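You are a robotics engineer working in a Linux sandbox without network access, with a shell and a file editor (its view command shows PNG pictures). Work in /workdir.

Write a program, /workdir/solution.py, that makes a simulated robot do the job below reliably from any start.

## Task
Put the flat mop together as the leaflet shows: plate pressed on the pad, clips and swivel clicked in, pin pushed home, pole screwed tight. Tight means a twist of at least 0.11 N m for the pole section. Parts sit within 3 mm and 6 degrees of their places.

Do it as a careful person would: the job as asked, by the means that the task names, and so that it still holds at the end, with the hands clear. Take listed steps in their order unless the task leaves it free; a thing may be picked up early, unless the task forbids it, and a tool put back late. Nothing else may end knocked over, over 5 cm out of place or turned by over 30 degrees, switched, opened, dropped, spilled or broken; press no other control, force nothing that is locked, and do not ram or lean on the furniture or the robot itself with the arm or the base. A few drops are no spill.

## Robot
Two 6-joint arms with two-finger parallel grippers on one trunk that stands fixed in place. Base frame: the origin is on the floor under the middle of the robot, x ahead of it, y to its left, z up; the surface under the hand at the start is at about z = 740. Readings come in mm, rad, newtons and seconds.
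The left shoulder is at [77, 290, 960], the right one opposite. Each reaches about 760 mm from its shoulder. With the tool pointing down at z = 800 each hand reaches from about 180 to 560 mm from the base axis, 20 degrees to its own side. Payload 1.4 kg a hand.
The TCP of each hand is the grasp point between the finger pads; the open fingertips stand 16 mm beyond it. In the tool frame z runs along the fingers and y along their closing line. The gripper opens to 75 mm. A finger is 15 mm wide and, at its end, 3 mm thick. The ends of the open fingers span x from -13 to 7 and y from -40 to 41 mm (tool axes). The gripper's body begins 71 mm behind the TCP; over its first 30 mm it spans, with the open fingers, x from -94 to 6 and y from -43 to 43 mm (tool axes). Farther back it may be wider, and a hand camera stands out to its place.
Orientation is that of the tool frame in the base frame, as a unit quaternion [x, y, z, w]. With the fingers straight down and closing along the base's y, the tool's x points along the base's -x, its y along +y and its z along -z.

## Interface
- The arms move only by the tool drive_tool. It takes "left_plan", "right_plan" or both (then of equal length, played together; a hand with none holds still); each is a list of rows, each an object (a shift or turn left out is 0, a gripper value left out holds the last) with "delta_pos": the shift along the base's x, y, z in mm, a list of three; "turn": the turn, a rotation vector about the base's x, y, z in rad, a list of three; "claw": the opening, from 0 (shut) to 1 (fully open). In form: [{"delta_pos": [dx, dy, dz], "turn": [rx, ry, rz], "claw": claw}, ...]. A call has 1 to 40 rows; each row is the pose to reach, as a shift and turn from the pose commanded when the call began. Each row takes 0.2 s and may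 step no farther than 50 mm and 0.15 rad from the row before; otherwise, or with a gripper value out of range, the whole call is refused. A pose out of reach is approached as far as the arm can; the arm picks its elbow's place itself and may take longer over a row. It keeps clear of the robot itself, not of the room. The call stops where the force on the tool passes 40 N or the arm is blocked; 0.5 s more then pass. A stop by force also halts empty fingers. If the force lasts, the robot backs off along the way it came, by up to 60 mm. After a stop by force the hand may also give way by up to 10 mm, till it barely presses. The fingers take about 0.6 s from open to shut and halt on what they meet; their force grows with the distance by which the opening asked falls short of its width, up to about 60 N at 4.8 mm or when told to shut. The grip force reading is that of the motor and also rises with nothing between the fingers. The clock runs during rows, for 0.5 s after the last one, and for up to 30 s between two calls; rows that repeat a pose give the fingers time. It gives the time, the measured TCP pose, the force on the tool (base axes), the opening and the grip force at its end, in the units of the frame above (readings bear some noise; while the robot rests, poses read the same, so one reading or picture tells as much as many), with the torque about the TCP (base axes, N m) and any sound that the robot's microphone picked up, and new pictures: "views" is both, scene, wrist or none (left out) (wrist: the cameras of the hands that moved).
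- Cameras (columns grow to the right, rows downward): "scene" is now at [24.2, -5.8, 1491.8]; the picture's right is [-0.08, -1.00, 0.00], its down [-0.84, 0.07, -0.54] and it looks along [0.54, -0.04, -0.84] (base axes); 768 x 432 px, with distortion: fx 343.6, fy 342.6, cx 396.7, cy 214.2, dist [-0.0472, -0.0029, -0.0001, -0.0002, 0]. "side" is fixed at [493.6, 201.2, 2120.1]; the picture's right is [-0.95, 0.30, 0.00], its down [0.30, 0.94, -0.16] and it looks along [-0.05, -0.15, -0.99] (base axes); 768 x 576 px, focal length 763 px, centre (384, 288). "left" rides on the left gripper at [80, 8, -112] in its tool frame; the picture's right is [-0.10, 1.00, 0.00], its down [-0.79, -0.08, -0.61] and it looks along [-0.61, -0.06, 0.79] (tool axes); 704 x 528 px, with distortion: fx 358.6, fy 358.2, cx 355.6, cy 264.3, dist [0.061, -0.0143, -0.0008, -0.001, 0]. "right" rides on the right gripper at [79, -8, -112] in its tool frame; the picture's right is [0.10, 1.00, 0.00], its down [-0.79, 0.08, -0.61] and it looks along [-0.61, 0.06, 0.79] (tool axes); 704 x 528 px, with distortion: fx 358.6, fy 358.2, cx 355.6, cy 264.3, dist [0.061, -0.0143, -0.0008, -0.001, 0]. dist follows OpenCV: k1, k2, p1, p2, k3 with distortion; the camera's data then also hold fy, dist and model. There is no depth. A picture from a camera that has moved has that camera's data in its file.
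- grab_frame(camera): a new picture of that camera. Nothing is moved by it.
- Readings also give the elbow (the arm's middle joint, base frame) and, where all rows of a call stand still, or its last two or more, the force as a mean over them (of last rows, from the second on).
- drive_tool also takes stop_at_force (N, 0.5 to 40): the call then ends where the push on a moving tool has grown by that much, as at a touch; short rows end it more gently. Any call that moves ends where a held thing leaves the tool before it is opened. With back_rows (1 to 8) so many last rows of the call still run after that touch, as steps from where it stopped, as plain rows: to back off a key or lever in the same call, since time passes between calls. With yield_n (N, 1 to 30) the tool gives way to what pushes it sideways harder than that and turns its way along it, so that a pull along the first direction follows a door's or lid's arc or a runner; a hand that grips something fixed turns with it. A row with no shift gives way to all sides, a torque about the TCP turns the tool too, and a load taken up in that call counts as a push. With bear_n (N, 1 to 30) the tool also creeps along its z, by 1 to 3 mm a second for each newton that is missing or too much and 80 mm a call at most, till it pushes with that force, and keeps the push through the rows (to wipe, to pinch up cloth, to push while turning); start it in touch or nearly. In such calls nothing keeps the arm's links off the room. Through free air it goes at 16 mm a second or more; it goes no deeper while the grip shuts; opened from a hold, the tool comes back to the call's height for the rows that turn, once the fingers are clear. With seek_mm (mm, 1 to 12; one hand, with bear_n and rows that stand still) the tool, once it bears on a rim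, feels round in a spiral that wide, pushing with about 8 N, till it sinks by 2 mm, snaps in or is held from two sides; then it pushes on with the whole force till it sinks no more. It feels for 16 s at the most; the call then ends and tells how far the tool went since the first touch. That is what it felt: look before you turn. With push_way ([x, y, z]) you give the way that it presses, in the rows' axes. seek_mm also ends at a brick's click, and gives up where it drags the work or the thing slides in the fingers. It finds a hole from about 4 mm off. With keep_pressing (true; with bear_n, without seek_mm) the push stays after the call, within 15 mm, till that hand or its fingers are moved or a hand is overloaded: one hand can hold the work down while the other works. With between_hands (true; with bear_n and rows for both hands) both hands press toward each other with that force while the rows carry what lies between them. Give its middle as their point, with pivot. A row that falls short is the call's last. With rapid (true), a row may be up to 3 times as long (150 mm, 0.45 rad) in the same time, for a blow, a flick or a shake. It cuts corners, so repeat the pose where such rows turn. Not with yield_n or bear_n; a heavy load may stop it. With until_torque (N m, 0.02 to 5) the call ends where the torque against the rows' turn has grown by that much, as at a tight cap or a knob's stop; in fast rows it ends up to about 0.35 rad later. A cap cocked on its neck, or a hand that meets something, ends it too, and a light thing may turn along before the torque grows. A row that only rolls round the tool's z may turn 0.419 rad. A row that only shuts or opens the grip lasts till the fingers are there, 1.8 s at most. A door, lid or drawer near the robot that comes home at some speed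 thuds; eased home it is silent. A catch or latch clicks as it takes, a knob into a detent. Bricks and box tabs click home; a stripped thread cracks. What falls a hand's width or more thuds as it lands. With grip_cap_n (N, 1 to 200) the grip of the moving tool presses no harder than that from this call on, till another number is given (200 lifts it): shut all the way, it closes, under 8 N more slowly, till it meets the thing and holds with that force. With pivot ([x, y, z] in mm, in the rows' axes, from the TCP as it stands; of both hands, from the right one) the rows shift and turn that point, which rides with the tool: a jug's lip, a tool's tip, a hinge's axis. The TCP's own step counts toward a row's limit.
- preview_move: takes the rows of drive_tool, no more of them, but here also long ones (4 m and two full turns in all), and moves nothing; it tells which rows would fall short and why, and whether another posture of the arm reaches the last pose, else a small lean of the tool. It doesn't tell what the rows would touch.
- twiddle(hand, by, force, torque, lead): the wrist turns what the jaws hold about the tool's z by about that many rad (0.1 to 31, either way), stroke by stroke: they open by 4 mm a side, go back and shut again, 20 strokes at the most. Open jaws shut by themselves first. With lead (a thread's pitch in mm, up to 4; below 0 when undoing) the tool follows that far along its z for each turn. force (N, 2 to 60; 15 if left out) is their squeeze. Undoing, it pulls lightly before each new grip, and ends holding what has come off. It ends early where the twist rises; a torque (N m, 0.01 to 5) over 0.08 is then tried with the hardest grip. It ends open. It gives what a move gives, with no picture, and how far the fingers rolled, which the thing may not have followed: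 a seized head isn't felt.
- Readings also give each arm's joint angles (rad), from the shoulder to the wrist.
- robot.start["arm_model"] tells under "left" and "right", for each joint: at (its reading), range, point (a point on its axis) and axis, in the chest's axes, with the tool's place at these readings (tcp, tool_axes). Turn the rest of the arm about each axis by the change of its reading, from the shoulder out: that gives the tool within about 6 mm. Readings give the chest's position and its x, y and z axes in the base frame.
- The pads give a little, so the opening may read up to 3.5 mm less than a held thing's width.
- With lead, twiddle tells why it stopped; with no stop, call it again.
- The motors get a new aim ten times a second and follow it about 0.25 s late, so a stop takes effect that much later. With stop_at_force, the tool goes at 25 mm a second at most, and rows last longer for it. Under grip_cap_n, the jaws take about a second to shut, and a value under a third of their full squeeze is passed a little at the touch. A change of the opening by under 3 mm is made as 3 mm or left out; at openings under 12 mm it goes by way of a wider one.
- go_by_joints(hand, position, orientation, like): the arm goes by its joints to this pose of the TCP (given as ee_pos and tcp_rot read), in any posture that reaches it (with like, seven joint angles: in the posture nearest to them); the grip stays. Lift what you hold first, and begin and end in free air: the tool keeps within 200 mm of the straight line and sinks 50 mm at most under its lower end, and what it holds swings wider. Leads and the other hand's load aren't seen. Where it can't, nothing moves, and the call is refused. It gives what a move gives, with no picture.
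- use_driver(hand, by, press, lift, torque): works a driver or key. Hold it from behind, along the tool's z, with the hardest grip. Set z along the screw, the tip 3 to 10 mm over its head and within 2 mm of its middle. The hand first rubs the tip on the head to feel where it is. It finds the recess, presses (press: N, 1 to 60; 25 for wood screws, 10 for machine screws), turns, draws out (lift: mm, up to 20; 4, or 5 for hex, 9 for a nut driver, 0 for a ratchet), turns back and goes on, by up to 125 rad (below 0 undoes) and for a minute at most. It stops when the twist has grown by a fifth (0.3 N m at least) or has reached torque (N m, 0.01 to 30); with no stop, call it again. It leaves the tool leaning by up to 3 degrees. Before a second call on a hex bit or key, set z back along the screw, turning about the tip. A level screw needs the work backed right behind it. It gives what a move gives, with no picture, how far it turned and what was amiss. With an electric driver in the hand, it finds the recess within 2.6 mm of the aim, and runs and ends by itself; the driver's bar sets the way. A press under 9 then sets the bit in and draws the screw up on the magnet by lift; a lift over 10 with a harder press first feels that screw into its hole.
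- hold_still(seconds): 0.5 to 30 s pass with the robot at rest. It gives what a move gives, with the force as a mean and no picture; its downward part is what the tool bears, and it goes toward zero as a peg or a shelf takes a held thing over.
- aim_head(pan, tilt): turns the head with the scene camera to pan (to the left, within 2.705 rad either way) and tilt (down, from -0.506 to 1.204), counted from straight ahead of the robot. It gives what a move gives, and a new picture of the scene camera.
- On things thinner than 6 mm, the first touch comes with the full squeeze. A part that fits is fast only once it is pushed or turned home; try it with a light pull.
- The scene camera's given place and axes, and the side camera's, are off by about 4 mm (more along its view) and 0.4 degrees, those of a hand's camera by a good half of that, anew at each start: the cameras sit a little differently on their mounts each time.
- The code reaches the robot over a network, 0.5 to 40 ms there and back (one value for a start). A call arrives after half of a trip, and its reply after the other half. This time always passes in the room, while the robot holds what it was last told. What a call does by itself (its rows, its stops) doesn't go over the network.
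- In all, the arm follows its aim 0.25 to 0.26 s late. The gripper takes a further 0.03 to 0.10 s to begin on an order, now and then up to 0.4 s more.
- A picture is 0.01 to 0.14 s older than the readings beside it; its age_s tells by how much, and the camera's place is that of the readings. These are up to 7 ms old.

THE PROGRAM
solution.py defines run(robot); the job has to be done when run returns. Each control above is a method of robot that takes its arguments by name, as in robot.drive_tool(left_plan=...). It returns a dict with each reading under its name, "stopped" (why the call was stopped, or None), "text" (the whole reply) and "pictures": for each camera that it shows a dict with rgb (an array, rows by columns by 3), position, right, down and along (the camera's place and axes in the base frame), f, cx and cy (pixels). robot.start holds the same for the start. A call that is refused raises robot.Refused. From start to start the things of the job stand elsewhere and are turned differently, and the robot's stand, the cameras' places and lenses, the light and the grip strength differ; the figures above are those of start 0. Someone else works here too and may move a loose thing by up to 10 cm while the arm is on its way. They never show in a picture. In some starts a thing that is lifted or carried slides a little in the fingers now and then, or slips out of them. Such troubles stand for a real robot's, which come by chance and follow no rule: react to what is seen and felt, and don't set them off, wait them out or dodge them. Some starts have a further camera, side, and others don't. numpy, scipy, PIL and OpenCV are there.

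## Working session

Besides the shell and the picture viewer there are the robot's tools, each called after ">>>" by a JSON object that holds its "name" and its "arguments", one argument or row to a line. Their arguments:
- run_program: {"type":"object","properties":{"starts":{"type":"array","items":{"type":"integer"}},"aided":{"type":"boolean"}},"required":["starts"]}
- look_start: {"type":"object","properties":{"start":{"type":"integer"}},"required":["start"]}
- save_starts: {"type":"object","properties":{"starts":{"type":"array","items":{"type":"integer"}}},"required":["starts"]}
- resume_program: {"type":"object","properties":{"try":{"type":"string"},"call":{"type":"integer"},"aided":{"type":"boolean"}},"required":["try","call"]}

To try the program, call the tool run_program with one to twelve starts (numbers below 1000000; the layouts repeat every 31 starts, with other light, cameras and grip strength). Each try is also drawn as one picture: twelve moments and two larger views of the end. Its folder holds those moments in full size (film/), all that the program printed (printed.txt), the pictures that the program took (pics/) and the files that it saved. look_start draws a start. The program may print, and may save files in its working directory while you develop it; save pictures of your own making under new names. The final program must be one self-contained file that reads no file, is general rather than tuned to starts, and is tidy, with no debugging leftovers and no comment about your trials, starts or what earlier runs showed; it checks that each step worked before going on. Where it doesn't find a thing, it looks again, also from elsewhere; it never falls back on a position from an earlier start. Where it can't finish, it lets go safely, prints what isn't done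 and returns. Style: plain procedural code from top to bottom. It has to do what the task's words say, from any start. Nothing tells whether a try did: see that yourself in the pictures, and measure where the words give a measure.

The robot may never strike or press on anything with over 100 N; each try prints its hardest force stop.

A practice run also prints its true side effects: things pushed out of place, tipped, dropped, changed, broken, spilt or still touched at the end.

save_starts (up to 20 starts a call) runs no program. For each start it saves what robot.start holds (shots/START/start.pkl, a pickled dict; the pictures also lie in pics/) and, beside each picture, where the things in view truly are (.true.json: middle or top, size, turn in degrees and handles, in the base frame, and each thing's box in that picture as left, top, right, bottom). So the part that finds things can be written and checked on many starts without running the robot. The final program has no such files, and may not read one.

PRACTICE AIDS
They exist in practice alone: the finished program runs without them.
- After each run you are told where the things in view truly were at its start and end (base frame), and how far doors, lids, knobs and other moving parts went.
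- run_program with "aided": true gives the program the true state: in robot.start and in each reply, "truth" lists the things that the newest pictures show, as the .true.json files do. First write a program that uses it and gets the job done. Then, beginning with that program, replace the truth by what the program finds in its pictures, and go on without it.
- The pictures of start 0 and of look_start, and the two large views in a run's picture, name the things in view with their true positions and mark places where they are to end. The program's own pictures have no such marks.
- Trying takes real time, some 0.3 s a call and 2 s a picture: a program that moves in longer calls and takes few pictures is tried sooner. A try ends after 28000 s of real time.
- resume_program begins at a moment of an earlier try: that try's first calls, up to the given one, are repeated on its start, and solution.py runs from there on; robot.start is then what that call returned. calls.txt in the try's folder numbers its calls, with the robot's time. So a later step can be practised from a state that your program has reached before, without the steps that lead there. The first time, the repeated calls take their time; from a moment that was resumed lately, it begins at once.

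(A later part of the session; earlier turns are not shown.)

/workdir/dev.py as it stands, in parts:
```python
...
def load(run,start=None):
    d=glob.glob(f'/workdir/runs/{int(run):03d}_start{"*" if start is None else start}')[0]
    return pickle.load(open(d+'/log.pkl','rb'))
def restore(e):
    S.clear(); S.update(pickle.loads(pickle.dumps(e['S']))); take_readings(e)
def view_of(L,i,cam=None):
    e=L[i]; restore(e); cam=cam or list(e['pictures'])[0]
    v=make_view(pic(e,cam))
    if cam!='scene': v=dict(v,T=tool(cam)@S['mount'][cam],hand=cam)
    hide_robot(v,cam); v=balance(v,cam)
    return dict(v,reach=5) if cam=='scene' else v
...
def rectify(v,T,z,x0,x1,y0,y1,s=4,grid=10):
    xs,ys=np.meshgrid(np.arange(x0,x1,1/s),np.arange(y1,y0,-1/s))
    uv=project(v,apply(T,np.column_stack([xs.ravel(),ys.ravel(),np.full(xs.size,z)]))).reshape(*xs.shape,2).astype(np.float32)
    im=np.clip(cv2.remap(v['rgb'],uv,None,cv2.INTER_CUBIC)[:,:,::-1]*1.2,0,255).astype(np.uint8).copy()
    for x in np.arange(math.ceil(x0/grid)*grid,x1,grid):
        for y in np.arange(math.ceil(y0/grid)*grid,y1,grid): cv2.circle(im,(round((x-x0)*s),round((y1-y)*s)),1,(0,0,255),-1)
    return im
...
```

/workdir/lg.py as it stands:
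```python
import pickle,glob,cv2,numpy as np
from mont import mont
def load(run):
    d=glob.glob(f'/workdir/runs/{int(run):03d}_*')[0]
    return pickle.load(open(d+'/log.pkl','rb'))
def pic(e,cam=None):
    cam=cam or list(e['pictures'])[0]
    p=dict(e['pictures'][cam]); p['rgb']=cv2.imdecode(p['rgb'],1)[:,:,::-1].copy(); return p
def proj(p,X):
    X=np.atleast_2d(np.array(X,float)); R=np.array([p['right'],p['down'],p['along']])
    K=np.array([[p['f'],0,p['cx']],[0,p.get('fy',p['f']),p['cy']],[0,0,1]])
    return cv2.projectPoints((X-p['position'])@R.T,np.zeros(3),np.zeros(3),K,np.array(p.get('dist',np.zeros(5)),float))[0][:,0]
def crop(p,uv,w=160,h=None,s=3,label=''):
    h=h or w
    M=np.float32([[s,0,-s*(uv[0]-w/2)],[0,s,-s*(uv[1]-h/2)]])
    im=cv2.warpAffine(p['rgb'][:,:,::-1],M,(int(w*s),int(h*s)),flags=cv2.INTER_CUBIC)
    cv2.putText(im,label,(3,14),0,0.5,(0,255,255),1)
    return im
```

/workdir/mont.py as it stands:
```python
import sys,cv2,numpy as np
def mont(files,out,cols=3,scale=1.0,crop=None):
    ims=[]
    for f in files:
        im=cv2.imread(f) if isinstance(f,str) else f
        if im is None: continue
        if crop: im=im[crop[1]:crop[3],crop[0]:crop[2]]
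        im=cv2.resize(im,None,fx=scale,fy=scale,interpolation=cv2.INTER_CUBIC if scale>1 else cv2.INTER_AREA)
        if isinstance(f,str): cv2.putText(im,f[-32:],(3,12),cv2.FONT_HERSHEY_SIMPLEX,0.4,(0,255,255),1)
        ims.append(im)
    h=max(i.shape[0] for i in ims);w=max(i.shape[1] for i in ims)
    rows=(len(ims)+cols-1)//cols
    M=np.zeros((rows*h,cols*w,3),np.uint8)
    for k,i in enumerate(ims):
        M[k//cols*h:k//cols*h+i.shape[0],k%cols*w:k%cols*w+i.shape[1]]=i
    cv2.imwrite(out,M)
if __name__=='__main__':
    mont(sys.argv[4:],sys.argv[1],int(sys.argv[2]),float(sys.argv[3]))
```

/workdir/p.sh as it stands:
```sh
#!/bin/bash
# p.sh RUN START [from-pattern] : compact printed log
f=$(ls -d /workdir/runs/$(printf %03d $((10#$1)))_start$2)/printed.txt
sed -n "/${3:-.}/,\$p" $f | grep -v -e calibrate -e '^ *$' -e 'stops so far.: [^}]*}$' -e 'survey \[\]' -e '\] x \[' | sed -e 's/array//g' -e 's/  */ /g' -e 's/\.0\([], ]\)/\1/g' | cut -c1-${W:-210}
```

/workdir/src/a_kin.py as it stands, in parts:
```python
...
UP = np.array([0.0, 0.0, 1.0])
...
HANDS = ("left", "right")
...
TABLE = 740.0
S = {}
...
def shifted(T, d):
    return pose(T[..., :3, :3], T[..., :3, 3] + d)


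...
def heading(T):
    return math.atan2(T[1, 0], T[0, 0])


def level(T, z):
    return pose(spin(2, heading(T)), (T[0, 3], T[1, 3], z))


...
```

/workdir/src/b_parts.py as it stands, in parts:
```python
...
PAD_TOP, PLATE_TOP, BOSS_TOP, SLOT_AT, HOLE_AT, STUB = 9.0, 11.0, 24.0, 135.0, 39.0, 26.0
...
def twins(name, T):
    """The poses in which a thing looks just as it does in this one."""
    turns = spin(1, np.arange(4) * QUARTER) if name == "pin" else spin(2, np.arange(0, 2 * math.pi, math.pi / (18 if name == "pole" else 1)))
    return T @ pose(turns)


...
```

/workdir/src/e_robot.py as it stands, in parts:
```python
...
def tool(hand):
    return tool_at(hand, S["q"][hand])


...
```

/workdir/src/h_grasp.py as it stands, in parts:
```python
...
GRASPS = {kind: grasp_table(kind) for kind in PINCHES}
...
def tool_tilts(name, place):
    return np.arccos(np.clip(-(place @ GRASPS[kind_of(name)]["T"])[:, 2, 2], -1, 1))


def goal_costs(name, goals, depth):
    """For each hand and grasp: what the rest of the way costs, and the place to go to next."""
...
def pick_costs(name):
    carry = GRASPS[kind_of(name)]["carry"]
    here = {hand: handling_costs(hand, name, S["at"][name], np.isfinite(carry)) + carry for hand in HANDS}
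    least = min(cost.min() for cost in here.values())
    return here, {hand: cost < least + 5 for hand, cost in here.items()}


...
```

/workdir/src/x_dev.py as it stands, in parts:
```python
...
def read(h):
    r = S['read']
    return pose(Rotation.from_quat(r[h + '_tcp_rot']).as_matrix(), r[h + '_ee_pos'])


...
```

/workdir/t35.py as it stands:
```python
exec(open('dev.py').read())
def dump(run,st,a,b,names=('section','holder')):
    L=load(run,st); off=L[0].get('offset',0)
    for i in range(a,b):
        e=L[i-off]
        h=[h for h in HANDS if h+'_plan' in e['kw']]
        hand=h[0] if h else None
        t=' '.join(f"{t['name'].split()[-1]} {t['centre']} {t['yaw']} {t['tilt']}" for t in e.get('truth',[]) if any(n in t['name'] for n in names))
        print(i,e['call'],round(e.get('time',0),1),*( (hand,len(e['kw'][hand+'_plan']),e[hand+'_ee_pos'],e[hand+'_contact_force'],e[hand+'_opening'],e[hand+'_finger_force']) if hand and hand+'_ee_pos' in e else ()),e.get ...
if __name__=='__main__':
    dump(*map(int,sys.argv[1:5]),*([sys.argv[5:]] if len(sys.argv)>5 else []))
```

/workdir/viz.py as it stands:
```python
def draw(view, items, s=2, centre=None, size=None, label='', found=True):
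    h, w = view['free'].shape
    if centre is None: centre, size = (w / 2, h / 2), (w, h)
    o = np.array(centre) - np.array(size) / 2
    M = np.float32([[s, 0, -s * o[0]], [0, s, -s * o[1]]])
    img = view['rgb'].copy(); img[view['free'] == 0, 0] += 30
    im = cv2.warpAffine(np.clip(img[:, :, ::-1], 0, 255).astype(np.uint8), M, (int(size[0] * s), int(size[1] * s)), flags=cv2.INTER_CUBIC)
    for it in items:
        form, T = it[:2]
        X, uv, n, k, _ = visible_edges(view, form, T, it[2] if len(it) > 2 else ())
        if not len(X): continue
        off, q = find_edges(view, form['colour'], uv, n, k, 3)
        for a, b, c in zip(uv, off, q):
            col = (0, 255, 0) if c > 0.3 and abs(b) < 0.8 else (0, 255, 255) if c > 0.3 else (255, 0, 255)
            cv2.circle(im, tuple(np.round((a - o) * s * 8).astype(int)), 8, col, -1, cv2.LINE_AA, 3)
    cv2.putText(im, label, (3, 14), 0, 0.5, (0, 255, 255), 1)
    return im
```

```bash
cd /workdir && cat > t59.py <<'EOF'
exec(open('dev.py').read()); exec(open('src/i_handle.py').read()); exec(open('src/j_steps.py').read())
truly=lambda *a:''
L=load(38,4)
restore(L[22]); restore(L[23])
print(S['at']['plate'].round(2), S['table'])
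name='plate'
here,good=pick_costs(name); G=GRASPS[name]
goals=twins("plate", shifted(level(S["at"]["pad"], TABLE), PAD_TOP * UP))
at_goal=goal_costs(name,goals,45)
for h in HANDS:
    i=np.flatnonzero(np.isfinite(here[h])); print(h,'here',[(int(G['width'][k]),int(np.degrees(tool_tilts(name,S['at'][name])[k])),round(here[h][k],1), round(at_goal[h][0][k],1)) for k in i][:40])
    print(h,'goal',np.isfinite(at_goal[h][0]).sum())
EOF
timeout 500 python3 t59.py | cut -c1-1200; W=200 ./p.sh 38 4 | sed -n 3,6p; python3 t35.py 38 4 17 24 | cut -c1-200 | head -30; sed -n 1,222p src/c_plan.py | grep -n "SHELF" 
```

```text
[[  0.03  -1.     0.   217.92]
 [  1.     0.03   0.   149.24]
 [  0.     0.     1.   740.  ]
 [  0.     0.     0.     1.  ]] (array([[  0.  ,  -1.  ,   0.  , 513.97],
       [  1.  ,   0.  ,   0.  ,  71.16],
       [  0.  ,   0.  ,   1.  , 740.  ],
       [  0.  ,   0.  ,   0.  ,   1.  ]]), array([676.38, 346.34]))
left here [(48, 19, 0.1, inf), (48, 24, 0.1, inf), (48, 29, 0.1, inf), (48, 35, 0.2, inf), (48, 40, 0.3, inf), (48, 45, 0.4, inf), (48, 14, 0.4, inf), (48, 19, 0.4, inf), (48, 24, 0.4, inf), (48, 29, 0.4, inf), (48, 35, 0.5, inf), (48, 40, 0.6, inf), (48, 45, 0.7, inf), (48, 14, 0.8, inf), (48, 19, 0.8, inf), (48, 24, 0.8, inf), (48, 29, 0.8, inf), (48, 35, 0.9, inf), (48, 40, 1.0, inf), (48, 45, 1.1, inf)]
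left goal 116
right here [(48, 4, 0.5, inf), (48, 10, 0.9, inf), (48, 14, 1.7, inf), (48, 19, 3.1, inf), (48, 4, 0.8, inf), (48, 10, 1.2, inf), (48, 14, 2.0, inf), (48, 4, 1.2, inf), (48, 10, 1.7, inf), (48, 14, 2.4, inf)]
right goal 100
[17 t=44] STEP plate pressed on the pad
[20 t=56] spot pad (0.98, 218, 9, ([-1.65, -1.15, 2.12, -0.22, -0.48, 0. ]))
[22 t=58] TROUBLE the plate can't be taken as it lies
[28 t=67] look round {'leaflet': 0.86, 'plate': 0.69, 'pad': 0.74, 'holder': 0.53, 'pole': 0.61, 'socket': 0.66, 'pin': 0.69, 'fork': 0.8, 'clip1': 0.83, 'clip2': 0.84} set()
17 grab_frame 0  section [442.0, -287.0, 885.0] -83.0 0 holder [437.0, -247.0, 758.0] -83.0 0
18 drive_tool 50.5 right 30 [81.6, -576.5, 1131.4] [0.6, -0.5, -1.2] 74.9 0.1  section [442.0, -287.0, 885.0] -83.0 0
19 drive_tool 55.9 left 24 [406.9, 52.5, 921.8] [-2.1, 1.2, -0.7] 74.9 0.0  section [442.0, -287.0, 885.0] -83.0 0 holder [437.0, -247.0, 758.0] -83.0 0
20 grab_frame 0  section [442.0, -287.0, 885.0] -83.0 0 holder [437.0, -247.0, 758.0] -83.0 0
21 drive_tool 58.1 left 8 [264.9, 190.8, 922.9] [1.5, -0.9, 0.9] 74.9 0.1  section [442.0, -287.0, 885.0] -83.0 0
22 grab_frame 0  section [442.0, -287.0, 885.0] -83.0 0
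23 preview_move 0  section [442.0, -287.0, 885.0] -83.0 0
5:SHELF = block((-90, -430, 795), (160, 430, 862))
6:FIXTURES = [SHELF, block((-40, -40, 860), (40, 40, 1500)), block((900, -900, 0), (1100, 900, 2000))]
93:    least = np.minimum(least, gaps(unbent, radii[:count] + 10, [(SHELF["planes"], SHELF["points"])]))
```

```bash
cd /workdir && cat src/c_plan.py
```

```text
# ---------------------------------------------------------------- clearance and routes

SHELF = block((-90, -430, 795), (160, 430, 862))
FIXTURES = [SHELF, block((-40, -40, 860), (40, 40, 1500)), block((900, -900, 0), (1100, 900, 2000))]
CRUISE, POLE_SLIDE = 812.0, 50.0


def hand_balls(hand, opening):
    """Balls (x, y, z, radius) that cover a gripper, in the tool frame. The first 40 are its fingers."""
    rows = ((13.7, 1.6, (-3, 1, 5)), (6, 2.2, (-10, -3, 4.4)), (-4, 3.2, (-17, -10, -3, 3.4)), (-17, 5.5, (-23, -15, -7, 1)),
            (-35, 9, (-31, -17, -2.5)), (-54, 12.5, (-41, -23, -6)))
    balls = [(x, s * (opening / 2 + r), z, r) for s in (-1, 1) for z, r, xs in rows for x in xs]
    wide = max(47, opening / 2 + 25)
    balls += [(x, y * (wide - 14), z, 19) for x in (-80, -56, -32, -8) for y in (-1, -0.33, 0.33, 1) for z in (-78, -90)]
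    balls += [(x, s * (wide - 4), -68, 7) for x in (-90, 2) for s in (-1, 1)]
    balls += [(-44, 0, z, 38) for z in (-115, -140, -166)]
    balls += [(87, 8 * SIDE[hand], -120, 28)] + [(x, 6 * SIDE[hand], -128, 14) for x in (58, 34, 10)]
    return np.array(balls, float)


def load_balls(name, grip):
    """Balls that cover a held part, in the tool frame; the pole may slide down till its cap meets the fingers."""
    points = form_of(name)["core"]
    points = points[np.unique(np.round(points / 10), axis=0, return_index=True)[1]]
    radius = {"pole": 14, "socket": 9}.get(name, 2)
    if name == "pole":
        points = samples((0, 0, 6 - np.clip(220 - apply(inv(grip), 7 * UP)[2], 0, POLE_SLIDE)), (0, 0, 260), 12)
    elif name == "plate":
        drop = PAD_TOP if "pad" in S["seat"] else 0
        points = np.array([(x, y, 2 - drop) for x in np.linspace(-173, 173, 15) for y in np.linspace(-56, 56, 5)])
    return np.column_stack([apply(grip, points), np.full(len(points), radius)])


def arm_balls(hand, q, local):
    """The balls of a gripper and of its arm's links for an array of joint readings."""
    c = calibration(hand)
    shoulder, elbow, pitch, wrist, T, root, motor = chain(hand, q + joint_error(q, c))
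    links = [motor, (motor + pitch) / 2, (pitch + wrist) / 2] + [pitch + (root - pitch) * k for k in np.linspace(0, 1, 7)]
    links += [elbow + (shoulder - elbow) * k for k in np.linspace(0, 1, 7)]
    centres = np.concatenate([local[:, :3] @ T[:, :3, :3].transpose(0, 2, 1) + T[:, None, :3, 3], np.stack(links, 1)], 1)
    return apply(base_error(hand, c), centres), np.r_[local[:, 3], 42, 42, 44, 50, [36] * 5, 42, 52, [36] * 5, 45]


def obstacles(skip=()):
    found = [(s["planes"], s["points"]) for s in FIXTURES]
    for name, T in S["at"].items():
        if name not in skip and not ("plate" in skip and name in S["seat"]):
            for s in form_of(name)["solids"]:
                N = s["planes"][:, :3] @ T[:3, :3].T
                found.append((np.column_stack([N, s["planes"][:, 3] - N @ T[:3, 3]]), apply(T, s["points"])))
    return found


def gaps(centres, radii, things, near=45.0):
    """The least distance between each set of balls and some convex things, up to `near`."""
    least = np.full(len(centres), near)
    low, high = (centres - radii[:, None]).min(1) - near, (centres + radii[:, None]).max(1) + near
    for planes, points in things:
        close = np.flatnonzero((low < points.max(0)).all(1) & (high > points.min(0)).all(1))
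        if len(close):
            d = (centres[close].astype(np.float32) @ planes[:, :3].T.astype(np.float32) + planes[:, 3].astype(np.float32)).max(2)
            least[close] = np.minimum(least[close], (d - radii).min(1))
    return least


def ball_gaps(a, radii_a, b, radii_b):
    d2 = (a * a).sum(-1)[..., None] + (b * b).sum(-1)[..., None, :] - 2 * a @ np.swapaxes(b, -1, -2)
    return (np.sqrt(np.maximum(d2, 0)) - radii_a[:, None] - radii_b).min((-1, -2))


def arm_gaps(hand, centres, radii, theirs):
    """How much room to spare an arm's balls have to the other arm in one posture."""
    other, least = OTHER[hand], np.full(len(centres), 200.0)
    balls, their_radii = arm_balls(other, theirs[None], hand_balls(other, S["opening"][other])[np.r_[0:40:3, 40:83]])
    close = np.flatnonzero(ball_gaps(centres[:, 76:83], radii[76:83], balls[0], their_radii) < 330)
    least[close] = ball_gaps(centres[close], radii, balls[0], their_radii) - 34
    return least


def clearance(hand, q, opening, load=None, skip=(), floor=TABLE, alone=False):
    """How far an arm and its load stay from everything else, for an array of joint readings."""
    q = np.atleast_2d(q)
    local = hand_balls(hand, opening)
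    count = len(local)
    if load is not None:
        local, skip = np.vstack([local, load_balls(*load)]), (*skip, load[0])
    centres, radii = arm_balls(hand, q, local)
    least = np.minimum(gaps(centres[:, :-5], radii[:-5], obstacles(skip)), (centres[..., 2] - radii).min(1) - floor)
    T = chain(hand, q)[4]
    unbent = local[:count, :3] @ T[:, :3, :3].transpose(0, 2, 1) + T[:, None, :3, 3]
    least = np.minimum(least, gaps(unbent, radii[:count] + 10, [(SHELF["planes"], SHELF["points"])]))
    column = arm_base(hand) + calibration(hand)[:3] - np.outer((0, 40, 80), UP)
    own = np.concatenate([centres[:, -5:], np.broadcast_to(column, (len(q), 3, 3))], 1)
    least = np.minimum(least, ball_gaps(centres[:, :len(local)], radii[:len(local)], own, np.r_[radii[-5:], 45, 45, 45]))
    return least if alone else np.minimum(least, arm_gaps(hand, centres, radii, S["q"][OTHER[hand]]))


def between(a, b, step=0.03):
    return np.linspace(a, b, max(2, math.ceil(np.abs((b - a) * (1, 1, 1, 0.7, 0.6, 0.5)).max() / step) + 1))


def straight(hand, A, B, step=8.0):
    """The joint readings along a straight line of the tool, or None."""
    d = twist(B, A)
    n = math.ceil(max(1, np.linalg.norm(d[:3]) / step, np.linalg.norm(d[3:]) / 0.05))
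    q, ok = joints_for(hand, np.array([nudged(A, d * k / n) for k in range(n + 1)]), 0.0)
    return q if ok.all() and np.abs(np.diff(q, axis=0)).max() < 0.3 else None


def link(hand, a, b):
    """From one posture to another; a hand with a load keeps to a straight line if it can."""
    q = between(a, b)
    if S["load"][hand] and len(q) > 2:
        T = tool_at(hand, q)
        line, ok = joints_for(hand, pose(T[:, :3, :3], np.linspace(T[0, :3, 3], T[-1, :3, 3], len(q))), 0.0)
        if ok[1:-1].all() and np.abs(np.diff(line, axis=0)).max() < 0.12:
            return np.vstack([a, line[1:-1], b])
    return q


def detour(hand, a, b, spread):
    """A random posture round the way from a to b; with a load, one at about the height of its ends."""
    rng, share = S["rng"], S["rng"].random()
    q = np.clip(a + (b - a) * share + rng.normal(0, 0.25 + 0.6 * spread, (40, 6)), Q_LOW + 0.1, Q_HIGH - 0.1)
    q[:, 2] = np.maximum(q[:, 2], 0.6)
    if not S["load"][hand]:
        return q[0]
    A, B = tool_at(hand, np.array([a, b]))[:, :3, 3]
    shifts = np.column_stack([rng.normal(0, 50 + 120 * spread, (40, 2)), rng.uniform(0, 30 + 200 * spread, 40)])
    near, ok = joints_for(hand, pose(tool_at(hand, q)[:, :3, :3], A + (B - A) * share + shifts), 0.08)
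    return near[ok.argmax()] if ok.any() else q[0]


def connect(hand, a, b, free, tries):
    """Corner postures of a free way from a to b (two trees grown toward each other), or None."""
    if free(link(hand, a, b)).all():
        return [a, b]
    trees = [([a], [-1]), ([b], [-1])]
    for attempt in range(tries):
        goal, arrived = detour(hand, a, b, attempt / tries), False
        for nodes, parents in trees[::1 if attempt % 2 else -1]:
            nearest = int(np.linalg.norm(np.array(nodes) - goal, axis=1).argmin())
            way = link(hand, nodes[nearest], goal)
            count = int(np.cumprod(free(way)).sum())
            arrived = count == len(way)
            if count < 2 or (count < 5 and not arrived):
                arrived = False
                break
            goal = way[count - 1 if arrived else count - 3]
            nodes.append(goal)
            parents.append(nearest)
        if arrived:
            halves = []
            for nodes, parents in trees:
                branch = [len(nodes) - 1]
                for _ in nodes:
                    if parents[branch[-1]] >= 0:
                        branch.append(parents[branch[-1]])
                halves.append([nodes[k] for k in branch])
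            corners, kept, at = halves[0][::-1] + halves[1][1:], [a], 0
            for _ in corners:
                if at < len(corners) - 1:
                    at = next(k for k in range(len(corners) - 1, at, -1)
                              if k == at + 1 or free(link(hand, corners[at], corners[k])).all())
                    kept.append(corners[at])
            if all(free(link(hand, p, r)).all() for p, r in zip(kept, kept[1:])):
                return kept
    return None


def table_margin(points):
    """How far inside the table's outline these points lie."""
    T, half = S["table"]
    return (half - np.abs(apply(inv(T), points)[..., :2])).min(-1)


def route(hand, goal, opening):
    """Joint readings along a clear way to a posture: up, across and down again. A load stays low and over the table."""
    start, load = S["q"][hand], S["load"][hand]

    def room(q, floor=TABLE):
        return clearance(hand, q, opening, load, floor=floor)

    def rise(q, height):
        T, least = tool_at(hand, q), min(6.0, room(q)[0]) - 1.5
        local = np.vstack([hand_balls(hand, opening)] + ([load_balls(*load)] if load else []))
        missing = height - (apply(T, local[:, :3])[:, 2] - local[:, 3]).min()
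        for way in (UP, -T[:3, 2], unit(UP + 0.5 * EX), unit(UP - 0.5 * T[:3, 2] * (1, 1, 0))):
            up = straight(hand, T, shifted(T, way * max(missing, 0) / max(way[2], 0.5)))
            if up is not None and room(up).min() > least:
                return up
        return q[None]

    direct = link(hand, start, goal)
    if np.linalg.norm(tool_at(hand, direct)[:, :3, 3] - tool_at(hand, goal)[:3, 3], axis=1).max() < 90:
        gap = room(direct)
        if gap.min() > min(10.0, gap[0] - 1, gap[-1] - 1):
            return direct
    ways = [(CRUISE + 14, 22, 100, 40), (CRUISE + 14, 10, 60, 120), (CRUISE + 70, 10, 40, 120), (TABLE, 10, 0, 150), (TABLE, 6, -500, 250)]
    if load:
        ways = [(height, 15, 100, tries) for tries in (0, 40) for height in (TABLE + 45, CRUISE + 5, CRUISE + 40)] + ways[1:]
    for height, margin, inside, tries in ways:
        up, down, floor = rise(start, height), rise(goal, height)[::-1], max(TABLE, min(height, CRUISE + 14) - 26)
        ends = np.array([up[-1], down[0]])
        spare, tips = room(ends, floor), tool_at(hand, ends)[:, :3, 3]

        def free(q):
            from_ends = np.linalg.norm(q[:, None] - ends, axis=2)
            wrist, T = chain(hand, q)[3] - arm_base(hand), tool_at(hand, q)
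            ahead = wrist[:, 0] * np.cos(q[:, 0]) - SIDE[hand] * wrist[:, 1] * np.sin(q[:, 0])
            ok = (room(q, floor) > np.minimum(margin, (np.minimum(spare, margin) - 1 + 25 * from_ends).min(1))) & (ahead > 70) & (wrist[:, 2] < 420)
            if load and inside > -500:
                ok &= (table_margin(T[:, :3, 3]) > min(inside, table_margin(tips).min() - 10)) & (T[:, 2, 3] < tips[:, 2].max() + 170 - inside)
            return ok

        corners = connect(hand, ends[0], ends[1], free, tries) if spare.min() > -3 or floor == TABLE else None
        if corners:
            note('route', height, margin, inside, len(corners)) if load else None
            return np.vstack([up] + [link(hand, p, r) for p, r in zip(corners, corners[1:])] + [down])
    raise Trouble(f"no clear way for the {hand} arm")
```

```bash
cd /workdir && cat > t60.py <<'EOF'
import sys,pickle,glob,re,numpy as np
for run in (36,37,38):
  for d in sorted(glob.glob(f'runs/{run:03d}_start*')):
    try: L=pickle.load(open(d+'/log.pkl','rb'))
    except Exception: continue
    off=L[0].get('offset',0); out=[]
    for line in open(d+'/printed.txt'):
        m=re.match(r'\[(\d+) t=\d+\] lifted .*?<pad \[(\d+), (-?\d+), (\d+)\].*<plate \[(\d+), (-?\d+), (\d+)\]',line)
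        if m:
            i=int(m[1])-off
            best=max((max(abs(e.get(h+'_contact_force',[0,0,0])[2]) for h in('left','right')),k) for k,e in enumerate(L[max(0,i-16):i],max(0,i-16)))
            e=L[best[1]]; h=max(('left','right'),key=lambda h:abs(e.get(h+'_contact_force',[0,0,0])[2]))
            out.append(f"{best[0]:.0f}N t{np.round(e[h+'_wrist_torque'],1)} {'STUCK' if int(m[4])>750 else 'no'} d({int(m[5])-int(m[2])},{int(m[6])-int(m[3])}) {e.get('heard','')}")
    print(d[5:],' | '.join(out))
EOF
python3 t60.py | cut -c1-260
```

```text
036_start0 
036_start1 
036_start11 
036_start3 
036_start7 
036_start8 
037_start0 
037_start2 
037_start3 
037_start4 
037_start5 
037_start6 
037_start8 
037_start9 
038_start0 
038_start1 
038_start3 
038_start4 
038_start5 
038_start6 
038_start8 
038_start9 
```

```bash
cd /workdir && cat p.sh; ls runs/038_start0; grep -a -m2 "lifted" runs/038_start0/printed.txt | cut -c1-200
```

```text
#!/bin/bash
# p.sh RUN START [from-pattern] : compact printed log
f=$(ls -d /workdir/runs/$(printf %03d $((10#$1)))_start$2)/printed.txt
sed -n "/${3:-.}/,\$p" $f | grep -v -e calibrate -e '^ *$' -e 'stops so far.: [^}]*}$' -e 'survey \[\]' -e '\] x \[' | sed -e 's/array//g' -e 's/  */ /g' -e 's/\.0\([], ]\)/\1/g' | cut -c1-${W:-210}
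calls.txt
film
film.png
log.pkl
pics
printed.txt
solution.py
[89 t=150] lifted 139 [-0.06  0.12  0.15  0.16] <pad [513.0, -31.0, 778.0] -90.0 0> <plate [512.0, -30.0, 794.0] -90.0 0>
```

```bash
cd /workdir && sed -i "s/m=re.match(r'/line=line.replace('.0,',',').replace('.0]',']'); m=re.match(r'/" t60.py && python3 t60.py | cut -c1-260
```

```text
036_start0 
036_start1 
036_start11 
036_start3 
036_start7 
036_start8 
037_start0 23N t[-0.  -0.2 -0.1] STUCK d(0,0) 
037_start2 22N t[ 0.3  0.4 -0. ] STUCK d(1,-1) 
037_start3 24N t[0.  0.2 0. ] STUCK d(0,-1) 
037_start4 23N t[-0.   0.1 -0. ] no d(-1,-1)  | 29N t[ 0.   0.3 -0. ] STUCK d(0,0) 
037_start5 23N t[ 0.1 -0.1 -0. ] STUCK d(0,-1) 
037_start6 23N t[-0.2  0.1 -0.1] STUCK d(-2,1) 
037_start8 3N t[ 0.  0. -0.] STUCK d(1,-1) 
037_start9 21N t[-0.   0.3 -0.2] STUCK d(0,-1) 
038_start0 22N t[-0.1 -0.  -0. ] STUCK d(-1,1) 
038_start1 
038_start3 24N t[-0.   0.2  0. ] STUCK d(-2,-2) 
038_start4 
038_start5 24N t[-0.2 -0.2 -0.1] no d(0,-2)  | 23N t[-0.4 -0.3 -0.1] STUCK d(-1,-2) 
038_start6 24N t[-0.1  0.2  0. ] no d(-2,1)  | 28N t[-0.2  0.2  0. ] no d(-2,-1)  | 29N t[-0.1  0.1  0. ] no d(-2,1)  | 27N t[ 0.2 -0.2  0. ] STUCK d(1,2) 
038_start8 2N t[ 0. -0. -0.] STUCK d(-4,5) 
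038_start9 22N t[-0.1  0.2 -0. ] STUCK d(0,-2) 
```

```bash
cd /workdir && cat > t61.py <<'EOF'
import sys,pickle,glob,numpy as np
np.set_printoptions(precision=1,suppress=True)
run,start,a,b=map(int,sys.argv[1:5])
L=pickle.load(open(glob.glob(f'runs/{run:03d}_start{start}')[0]+'/log.pkl','rb')); off=L[0].get('offset',0)
for i in range(a,b):
    e=L[i-off]
    if e['call']!='drive_tool': continue
    for h in('left','right'):
        if h+'_plan' in e['kw']:
            print(i,e['time'],h,len(e['kw'][h+'_plan']),np.array(e[h+'_ee_pos']),np.array(e[h+'_contact_force']),np.array(e[h+'_wrist_torque']).round(2).tolist(),e[h+'_opening'],e.get('heard',''),(e['stopped'] or '')[:50],
              ' '.join(f"<{t['name'].split()[-1]} {t['centre']} {t['tilt']}>" for t in e.get('truth',[]) if any(n in t['name'] for n in sys.argv[5:])))
EOF
python3 t61.py 38 6 85 93 pad plate; python3 t61.py 38 6 123 131 pad plate; python3 t61.py 38 6 149 157 pad plate;  python3 t61.py 38 6 195 203 pad plate; W=100 ./p.sh 37 6 | grep "went on\|lifted" | head -2
```

```text
86 147.9 right 7 [ 506.6 -104.8  781.1] [-0.4  0.4 -1.5] [0.0, 0.01, 0.01] 48.4   <pad [510.0, -115.0, 744.0] 0> <plate [509.0, -114.0, 762.0] 0>
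88 150.7 right 11 [ 505.  -106.3  773.3] [ 0.   0.  23.6] [-0.1, 0.16, 0.0] 48.4   <pad [510.0, -115.0, 744.0] 0> <plate [509.0, -114.0, 761.0] 0>
90 153.0 right 9 [ 506.3 -105.1  783.7] [-1.3 -1.1 -1.8] [-0.01, 0.0, -0.02] 48.4   <pad [510.0, -115.0, 744.0] 0> <plate [508.0, -114.0, 764.0] 0>
92 154.1 right 3 [ 505.  -105.6  798.3] [ 2.8  1.6 -2.9] [-0.03, 0.01, 0.0] 48.4   <pad [510.0, -115.0, 744.0] 0> <plate [506.0, -115.0, 777.0] 1>
124 196.0 right 8 [ 506.6 -105.6  780.3] [-0.5 -1.9  1. ] [0.21, 0.05, 0.02] 48.4   <pad [510.0, -115.0, 744.0] 0> <plate [509.0, -115.0, 761.0] 0>
126 198.9 right 12 [ 503.4 -105.9  771. ] [ 2.8  1.2 28. ] [-0.15, 0.23, 0.0] 48.4   <pad [510.0, -115.0, 744.0] 0> <plate [509.0, -115.0, 761.0] 0>
128 201.6 right 11 [ 507.  -105.3  781.7] [ 0.   0.6 -2.7] [0.0, -0.01, -0.02] 48.4   <pad [510.0, -115.0, 744.0] 0> <plate [509.0, -115.0, 762.0] 0>
130 202.7 right 3 [ 505.8 -106.1  795.7] [-0.5  0.3 -2.7] [0.01, -0.04, 0.01] 48.4   <pad [510.0, -115.0, 744.0] 0> <plate [507.0, -116.0, 775.0] 1>
150 226.4 right 7 [ 507.9 -104.5  780.7] [-0.1  0.3  0.1] [-0.12, 0.05, 0.04] 48.4   <pad [510.0, -115.0, 744.0] 0> <plate [510.0, -114.0, 761.0] 0>
152 229.5 right 13 [ 503.8 -106.2  769.5] [ 2.  -0.1 28.6] [-0.14, 0.09, 0.01] 48.4   <pad [510.0, -115.0, 744.0] 0> <plate [510.0, -115.0, 761.0] 0>
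154 232.2 right 11 [ 506.2 -105.3  781.7] [-0.9 -0.2 -1.5] [-0.05, 0.01, 0.0] 48.4   <pad [510.0, -115.0, 744.0] 0> <plate [508.0, -115.0, 762.0] 0>
156 233.3 right 3 [ 506.7 -105.6  796.9] [-0.5 -0.1 -2.5] [-0.01, -0.04, -0.03] 48.4   <pad [510.0, -115.0, 744.0] 0> <plate [508.0, -114.0, 776.0] 1>
196 285.4 right 6 [ 507.8 -103.3  780.7] [ 0.1 -0.8 -0.7] [0.23, -0.02, 0.01] 48.4   <pad [510.0, -115.0, 745.0] 0> <plate [510.0, -113.0, 761.0] 0>
198 288.5 right 13 [ 503.8 -104.1  769.1] [-0.7 -0.5 27.3] [0.25, -0.21, 0.03] 48.4   <pad [510.0, -115.0, 744.0] 0> <plate [510.0, -113.0, 761.0] 0>
200 291.3 right 11 [ 507.7 -102.9  781.1] [ 0.2  0.6 -1.7] [-0.02, -0.02, 0.07] 48.4   <pad [509.0, -115.0, 745.0] 0> <plate [510.0, -113.0, 761.0] 0>
202 292.4 right 3 [ 505.  -104.1  793.8] [ 0.7  0.7 -3. ] [0.03, 0.0, 0.04] 48.4   <pad [506.0, -116.0, 756.0] 1> <plate [507.0, -114.0, 773.0] 1>
[66 t=118] went on 4.124528161028934 [1.16 0.36 0.95]
[79 t=132] lifted 173 [0.13 0.14 0.16 0.17] <pad [511, -115, 778] -98 0> <plate [509, -114, 795] -98
```

```bash
cd /workdir && cat > t62.py <<'EOF'
exec(open('dev.py').read())
ims=[]
for run,start,i in ((38,8,None),(38,3,None),(38,0,None)):
    L=load(run,start)
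    idx=[k for k,e in enumerate(L) if e['pictures'] and 'pad' in e['S']['seat'] and not any(e['S']['load'].values()) and list(e['pictures'])[0]!='scene']
    k=idx[0]
    v=view_of(L,k); T=L[k+1]['S']['at']['plate']; restore(L[k+1]); v['T']=tool(v['hand'])@S['mount'][v['hand']]
    print(run,start,k,v['T'][:3,3]-T[:3,3],[ (t['name'],t['centre'],t['yaw']) for t in L[k]['truth'] if t['name'] in('mop pad','mop plate')], np.degrees(heading(T)))
    ims.append(rectify(v,T,0,-195,195,-72,72,s=3,grid=500))
    im=ims[-1]
    for x in(-175,175): cv2.line(im,((x+195)*3,0),((x+195)*3,30),(0,0,255),1)
    for y in(-57.5,57.5): cv2.line(im,(0,round((72-y)*3)),(50,round((72-y)*3)),(0,0,255),1); cv2.line(im,(1120,round((72-y)*3)),(1170,round((72-y)*3)),(0,0,255),1)
cv2.imwrite('v/a.png',np.vstack(ims))
EOF
python3 t62.py
```

```text
Traceback (most recent call last):
  File "/workdir/t62.py", line 5, in <module>
    idx=[k for k,e in enumerate(L) if e['pictures'] and 'pad' in e['S']['seat'] and not any(e['S']['load'].values()) and list(e['pictures'])[0]!='scene']
                                                                 ~~~~~~^^^^^^^^
KeyError: 'seat'
```

View /workdir/v/a.png

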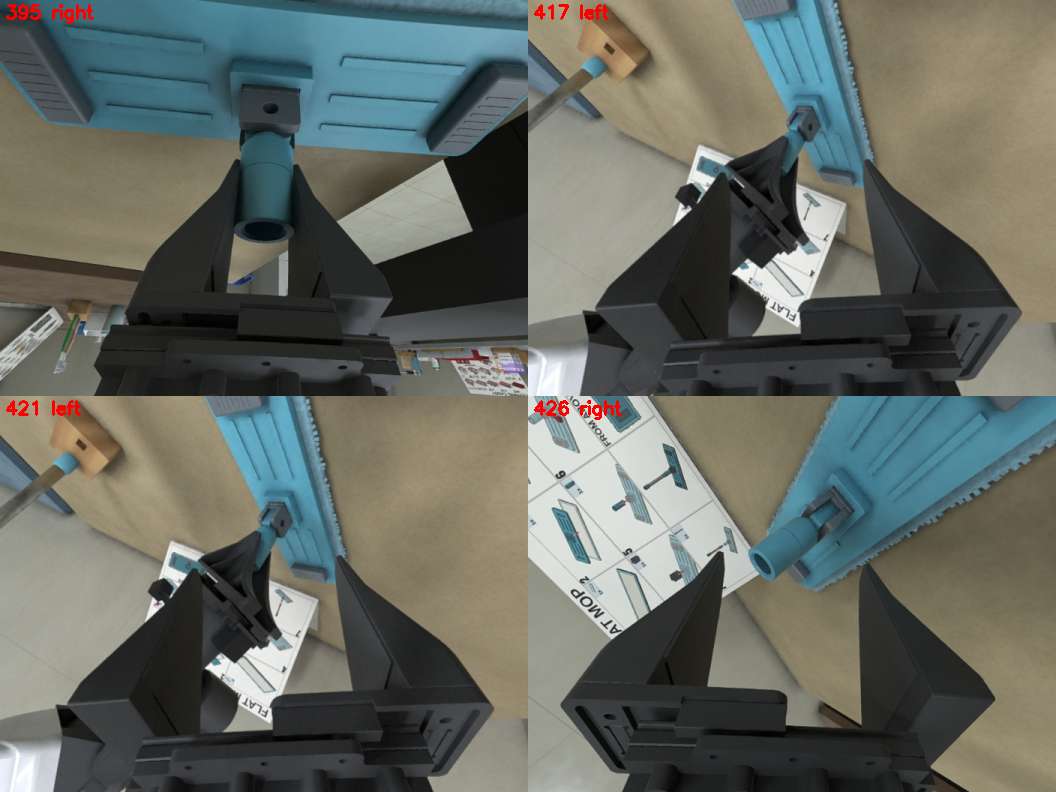

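```bash
cd /workdir && sed -i "s/'pad' in e\['S'\]\['seat'\]/'pad' in e['S'].get('seat',())/" t62.py && python3 t62.py
```

```text
38 8 106 [-378.43 -482.52  422.03] [('mop pad', [429.0, 16.0, 744.0], 55.0), ('mop plate', [429.0, 23.0, 761.0], -125.0)] 54.913238279575836
38 3 83 [-287.73 -444.71  424.2 ] [('mop pad', [353.0, 0.0, 744.0], -126.0), ('mop plate', [351.0, -1.0, 761.0], -126.0)] 54.239971974350844
38 0 96 [-329.56 -443.62  423.44] [('mop pad', [395.0, -8.0, 744.0], -117.0), ('mop plate', [394.0, -7.0, 761.0], -118.0)] 63.04534649642104
```

View /workdir/v/a.png

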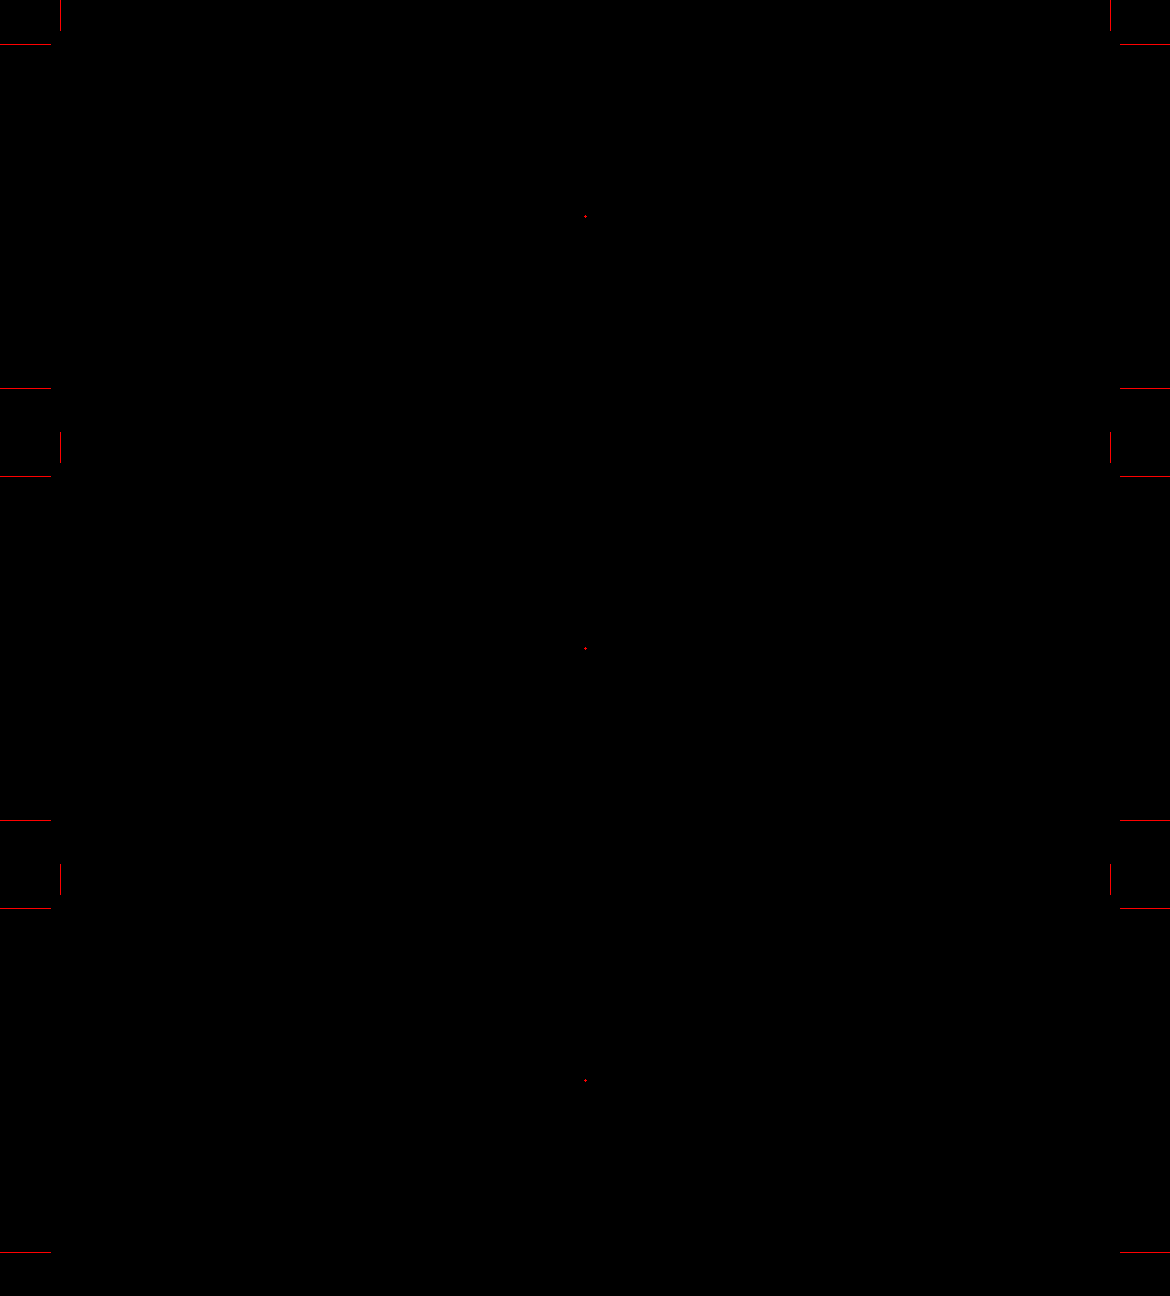

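```bash
cd /workdir && python3 - <<'EOF'
s=open('t62.py').read()
s=s.replace("restore(L[k+1]); v['T']","restore(dict(L[k],S=L[k+1]['S'])); v['T']")
s=s.replace("k=idx[0]","k=idx[1]")
open('t62.py','w').write(s)
EOF
python3 t62.py
```

```text
38 8 110 [-105.14   71.09  285.43] [('mop pad', [429.0, 16.0, 744.0], 55.0), ('mop plate', [429.0, 23.0, 761.0], -125.0)] 55.07417032728403
38 3 86 [-97.91  51.79 321.04] [('mop pad', [353.0, 0.0, 744.0], -126.0), ('mop plate', [351.0, -1.0, 761.0], -126.0)] 54.17558806513001
38 0 99 [-118.73   59.6   297.84] [('mop pad', [395.0, -8.0, 744.0], -117.0), ('mop plate', [394.0, -7.0, 761.0], -118.0)] 63.066872801658874
```

View /workdir/v/a.png

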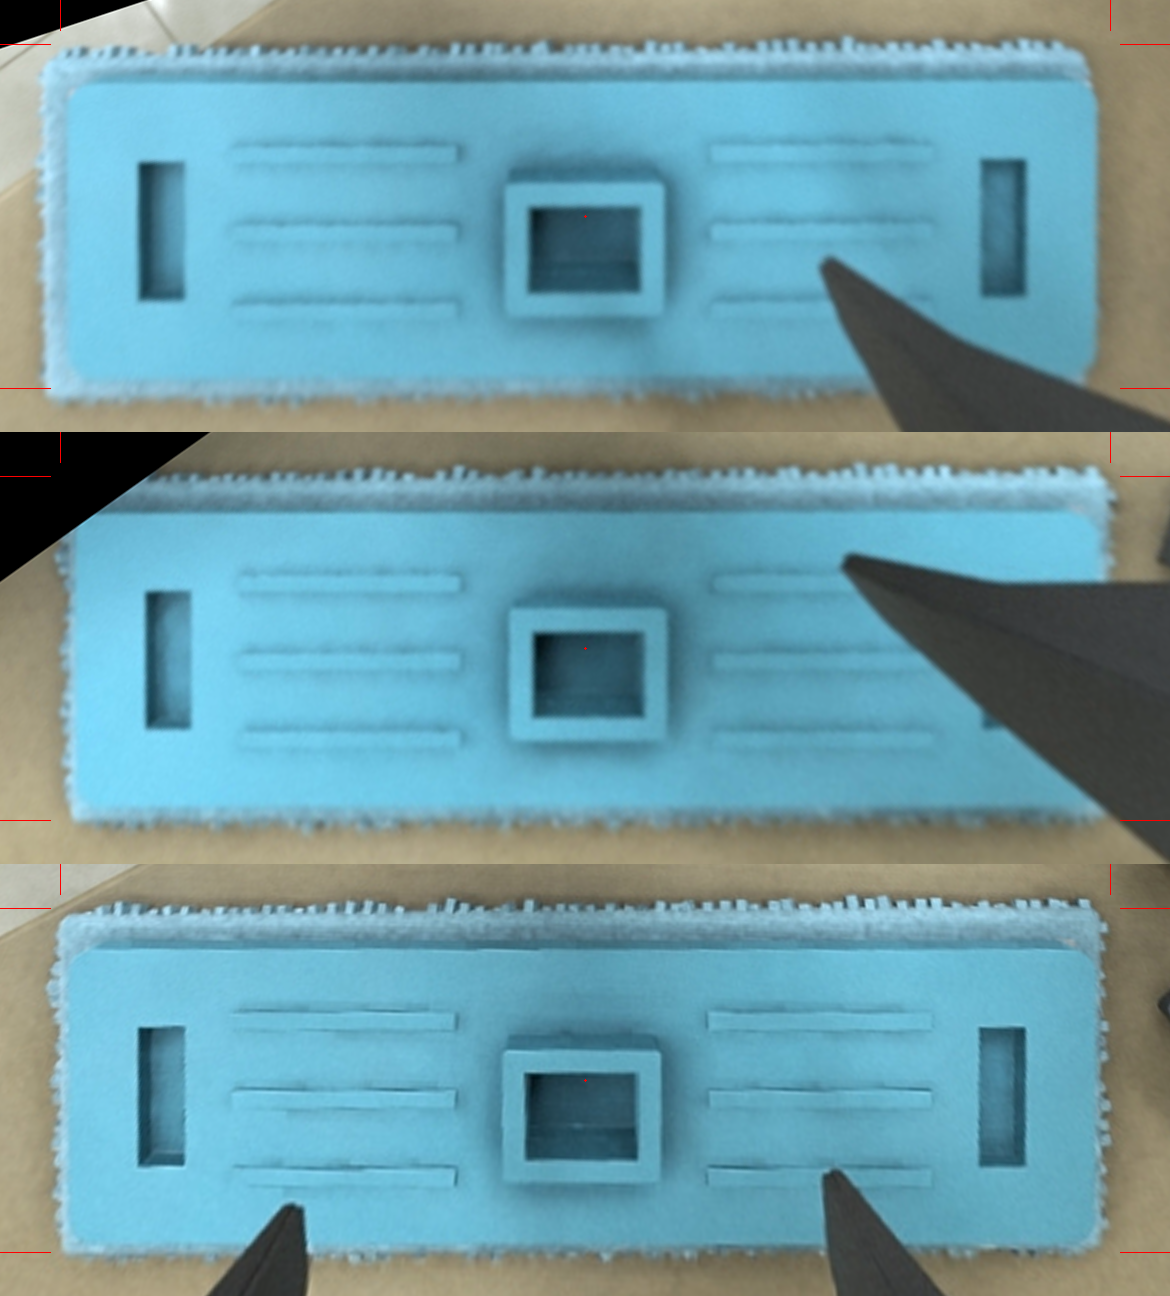

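```bash
cd /workdir && cat src/b_shapes.py | head -90
```

```text
# ---------------------------------------------------------------- shapes
# A shape is a set of convex solids and of edge samples. An edge sample has a core point, a tangent,
# a rounding radius, the normals of its two faces and a kind.

OUTLINE, BARREL, RIM, BORDER = 0, 1, 2, 3


def hull(points):
    h = ConvexHull(np.asarray(points, float))
    return {"points": h.points[h.vertices], "planes": np.unique(h.equations.round(4), axis=0)}


def block(low, high):
    return hull([(x, y, z) for x in (low[0], high[0]) for y in (low[1], high[1]) for z in (low[2], high[2])])


def samples(a, b, gap):
    a, b = np.asarray(a, float), np.asarray(b, float)
    n = max(1, round(np.linalg.norm(b - a) / gap))
    return a + (b - a) * (0.5 + np.arange(n)[:, None]) / n


def edge(a, b, n1, n2, radius, kind, gap):
    t = unit(np.subtract(b, a))
    return [np.r_[p, t, n1, n2, radius, kind] for p in samples(a, b, gap)]


def box(low, high, bevel=0.0, corner=0.0, gap=2.0):
    """A box with rounded edges; `corner` leaves the rounded upright corners of a slab out."""
    low, high, E = np.array(low, float), np.array(high, float), np.eye(3)
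    edges = []
    for k in range(2 if corner else 3):
        i, j = (k + 1) % 3, (k + 2) % 3
        for si in (-1, 1):
            for sj in (-1, 1):
                a, b = low + max(bevel, corner) + 0.5, high - max(bevel, corner) - 0.5
                a[i] = b[i] = high[i] - bevel if si > 0 else low[i] + bevel
                a[j] = b[j] = high[j] - bevel if sj > 0 else low[j] + bevel
                edges += edge(a, b, si * E[i], sj * E[j], bevel, OUTLINE, gap)
    return edges, [block(low + 0.3 * bevel, high - 0.3 * bevel)]


def rim(centre, half_x, half_y, inward, gap=2.0, kind=RIM):
    """The edges of a level rectangle where a bright top face ends and something darker (or bluer) begins."""
    edges = []
    for n, t, d, w in ((EX, EY, half_x, half_y), (EY, EX, half_y, half_x)):
        for s in (-1, 1):
            c = np.asarray(centre, float) + s * d * n
            edges += edge(c - (w - 1.2) * t, c + (w - 1.2) * t, UP, -s * n if inward else s * n, 0, kind, gap)
    return edges, []


def ring(centre, axis, radius, kind, count, bevel=0.0):
    F = frame(axis, (0.6, 0.64, 0.48))
    edges = []
    for a in np.arange(count) * 2 * math.pi / count:
        out = F @ (math.cos(a), math.sin(a), 0)
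        p = np.asarray(centre, float) + (radius - bevel) * out - bevel * F[:, 2]
        edges.append(np.r_[p, np.cross(F[:, 2], out), F[:, 2], -out if kind == RIM else out, bevel, kind])
    return edges, []


def cylinder(a, b, radius, ends=(1, 1), bevel=0.5, gap=2.0):
    a, b = np.array(a, float), np.array(b, float)
    t = unit(b - a)
    edges = [e for s in (1, -1) for e in edge((a + t, b - t)[::s][0], (a + t, b - t)[::s][1], t, t, radius, BARREL, gap)]
    for c, n, wanted in ((a, -t, ends[0]), (b, t, ends[1])):
        if wanted:
            edges += ring(c, n, radius, OUTLINE, 32, bevel)[0]
    F = frame(t, (0.6, 0.64, 0.48))
    round_ = [F @ (math.cos(k * math.pi / 8), math.sin(k * math.pi / 8), 0) * radius for k in range(16)]
    return edges, [hull([c + o for c in (a, b) for o in round_])]


def cone(low, high, r0, r1):
    turns = np.arange(16) * math.pi / 8
    return [], [hull([(r * math.cos(a), r * math.sin(a), z) for r, z in ((r0, low), (r1, high)) for a in turns])]


def shape(colour, *pieces, bare=()):
    """`bare` solids belong to the thing but don't have its colour."""
    E, painted = np.array([e for p in pieces for e in p[0]]), [s for p in pieces for s in p[1]]
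    return {"colour": colour, "painted": painted, "solids": painted + list(bare), "core": E[:, :3], "tangent": E[:, 3:6],
            "n1": E[:, 6:9], "n2": E[:, 9:12], "radius": E[:, 12], "kind": E[:, 13]}
```

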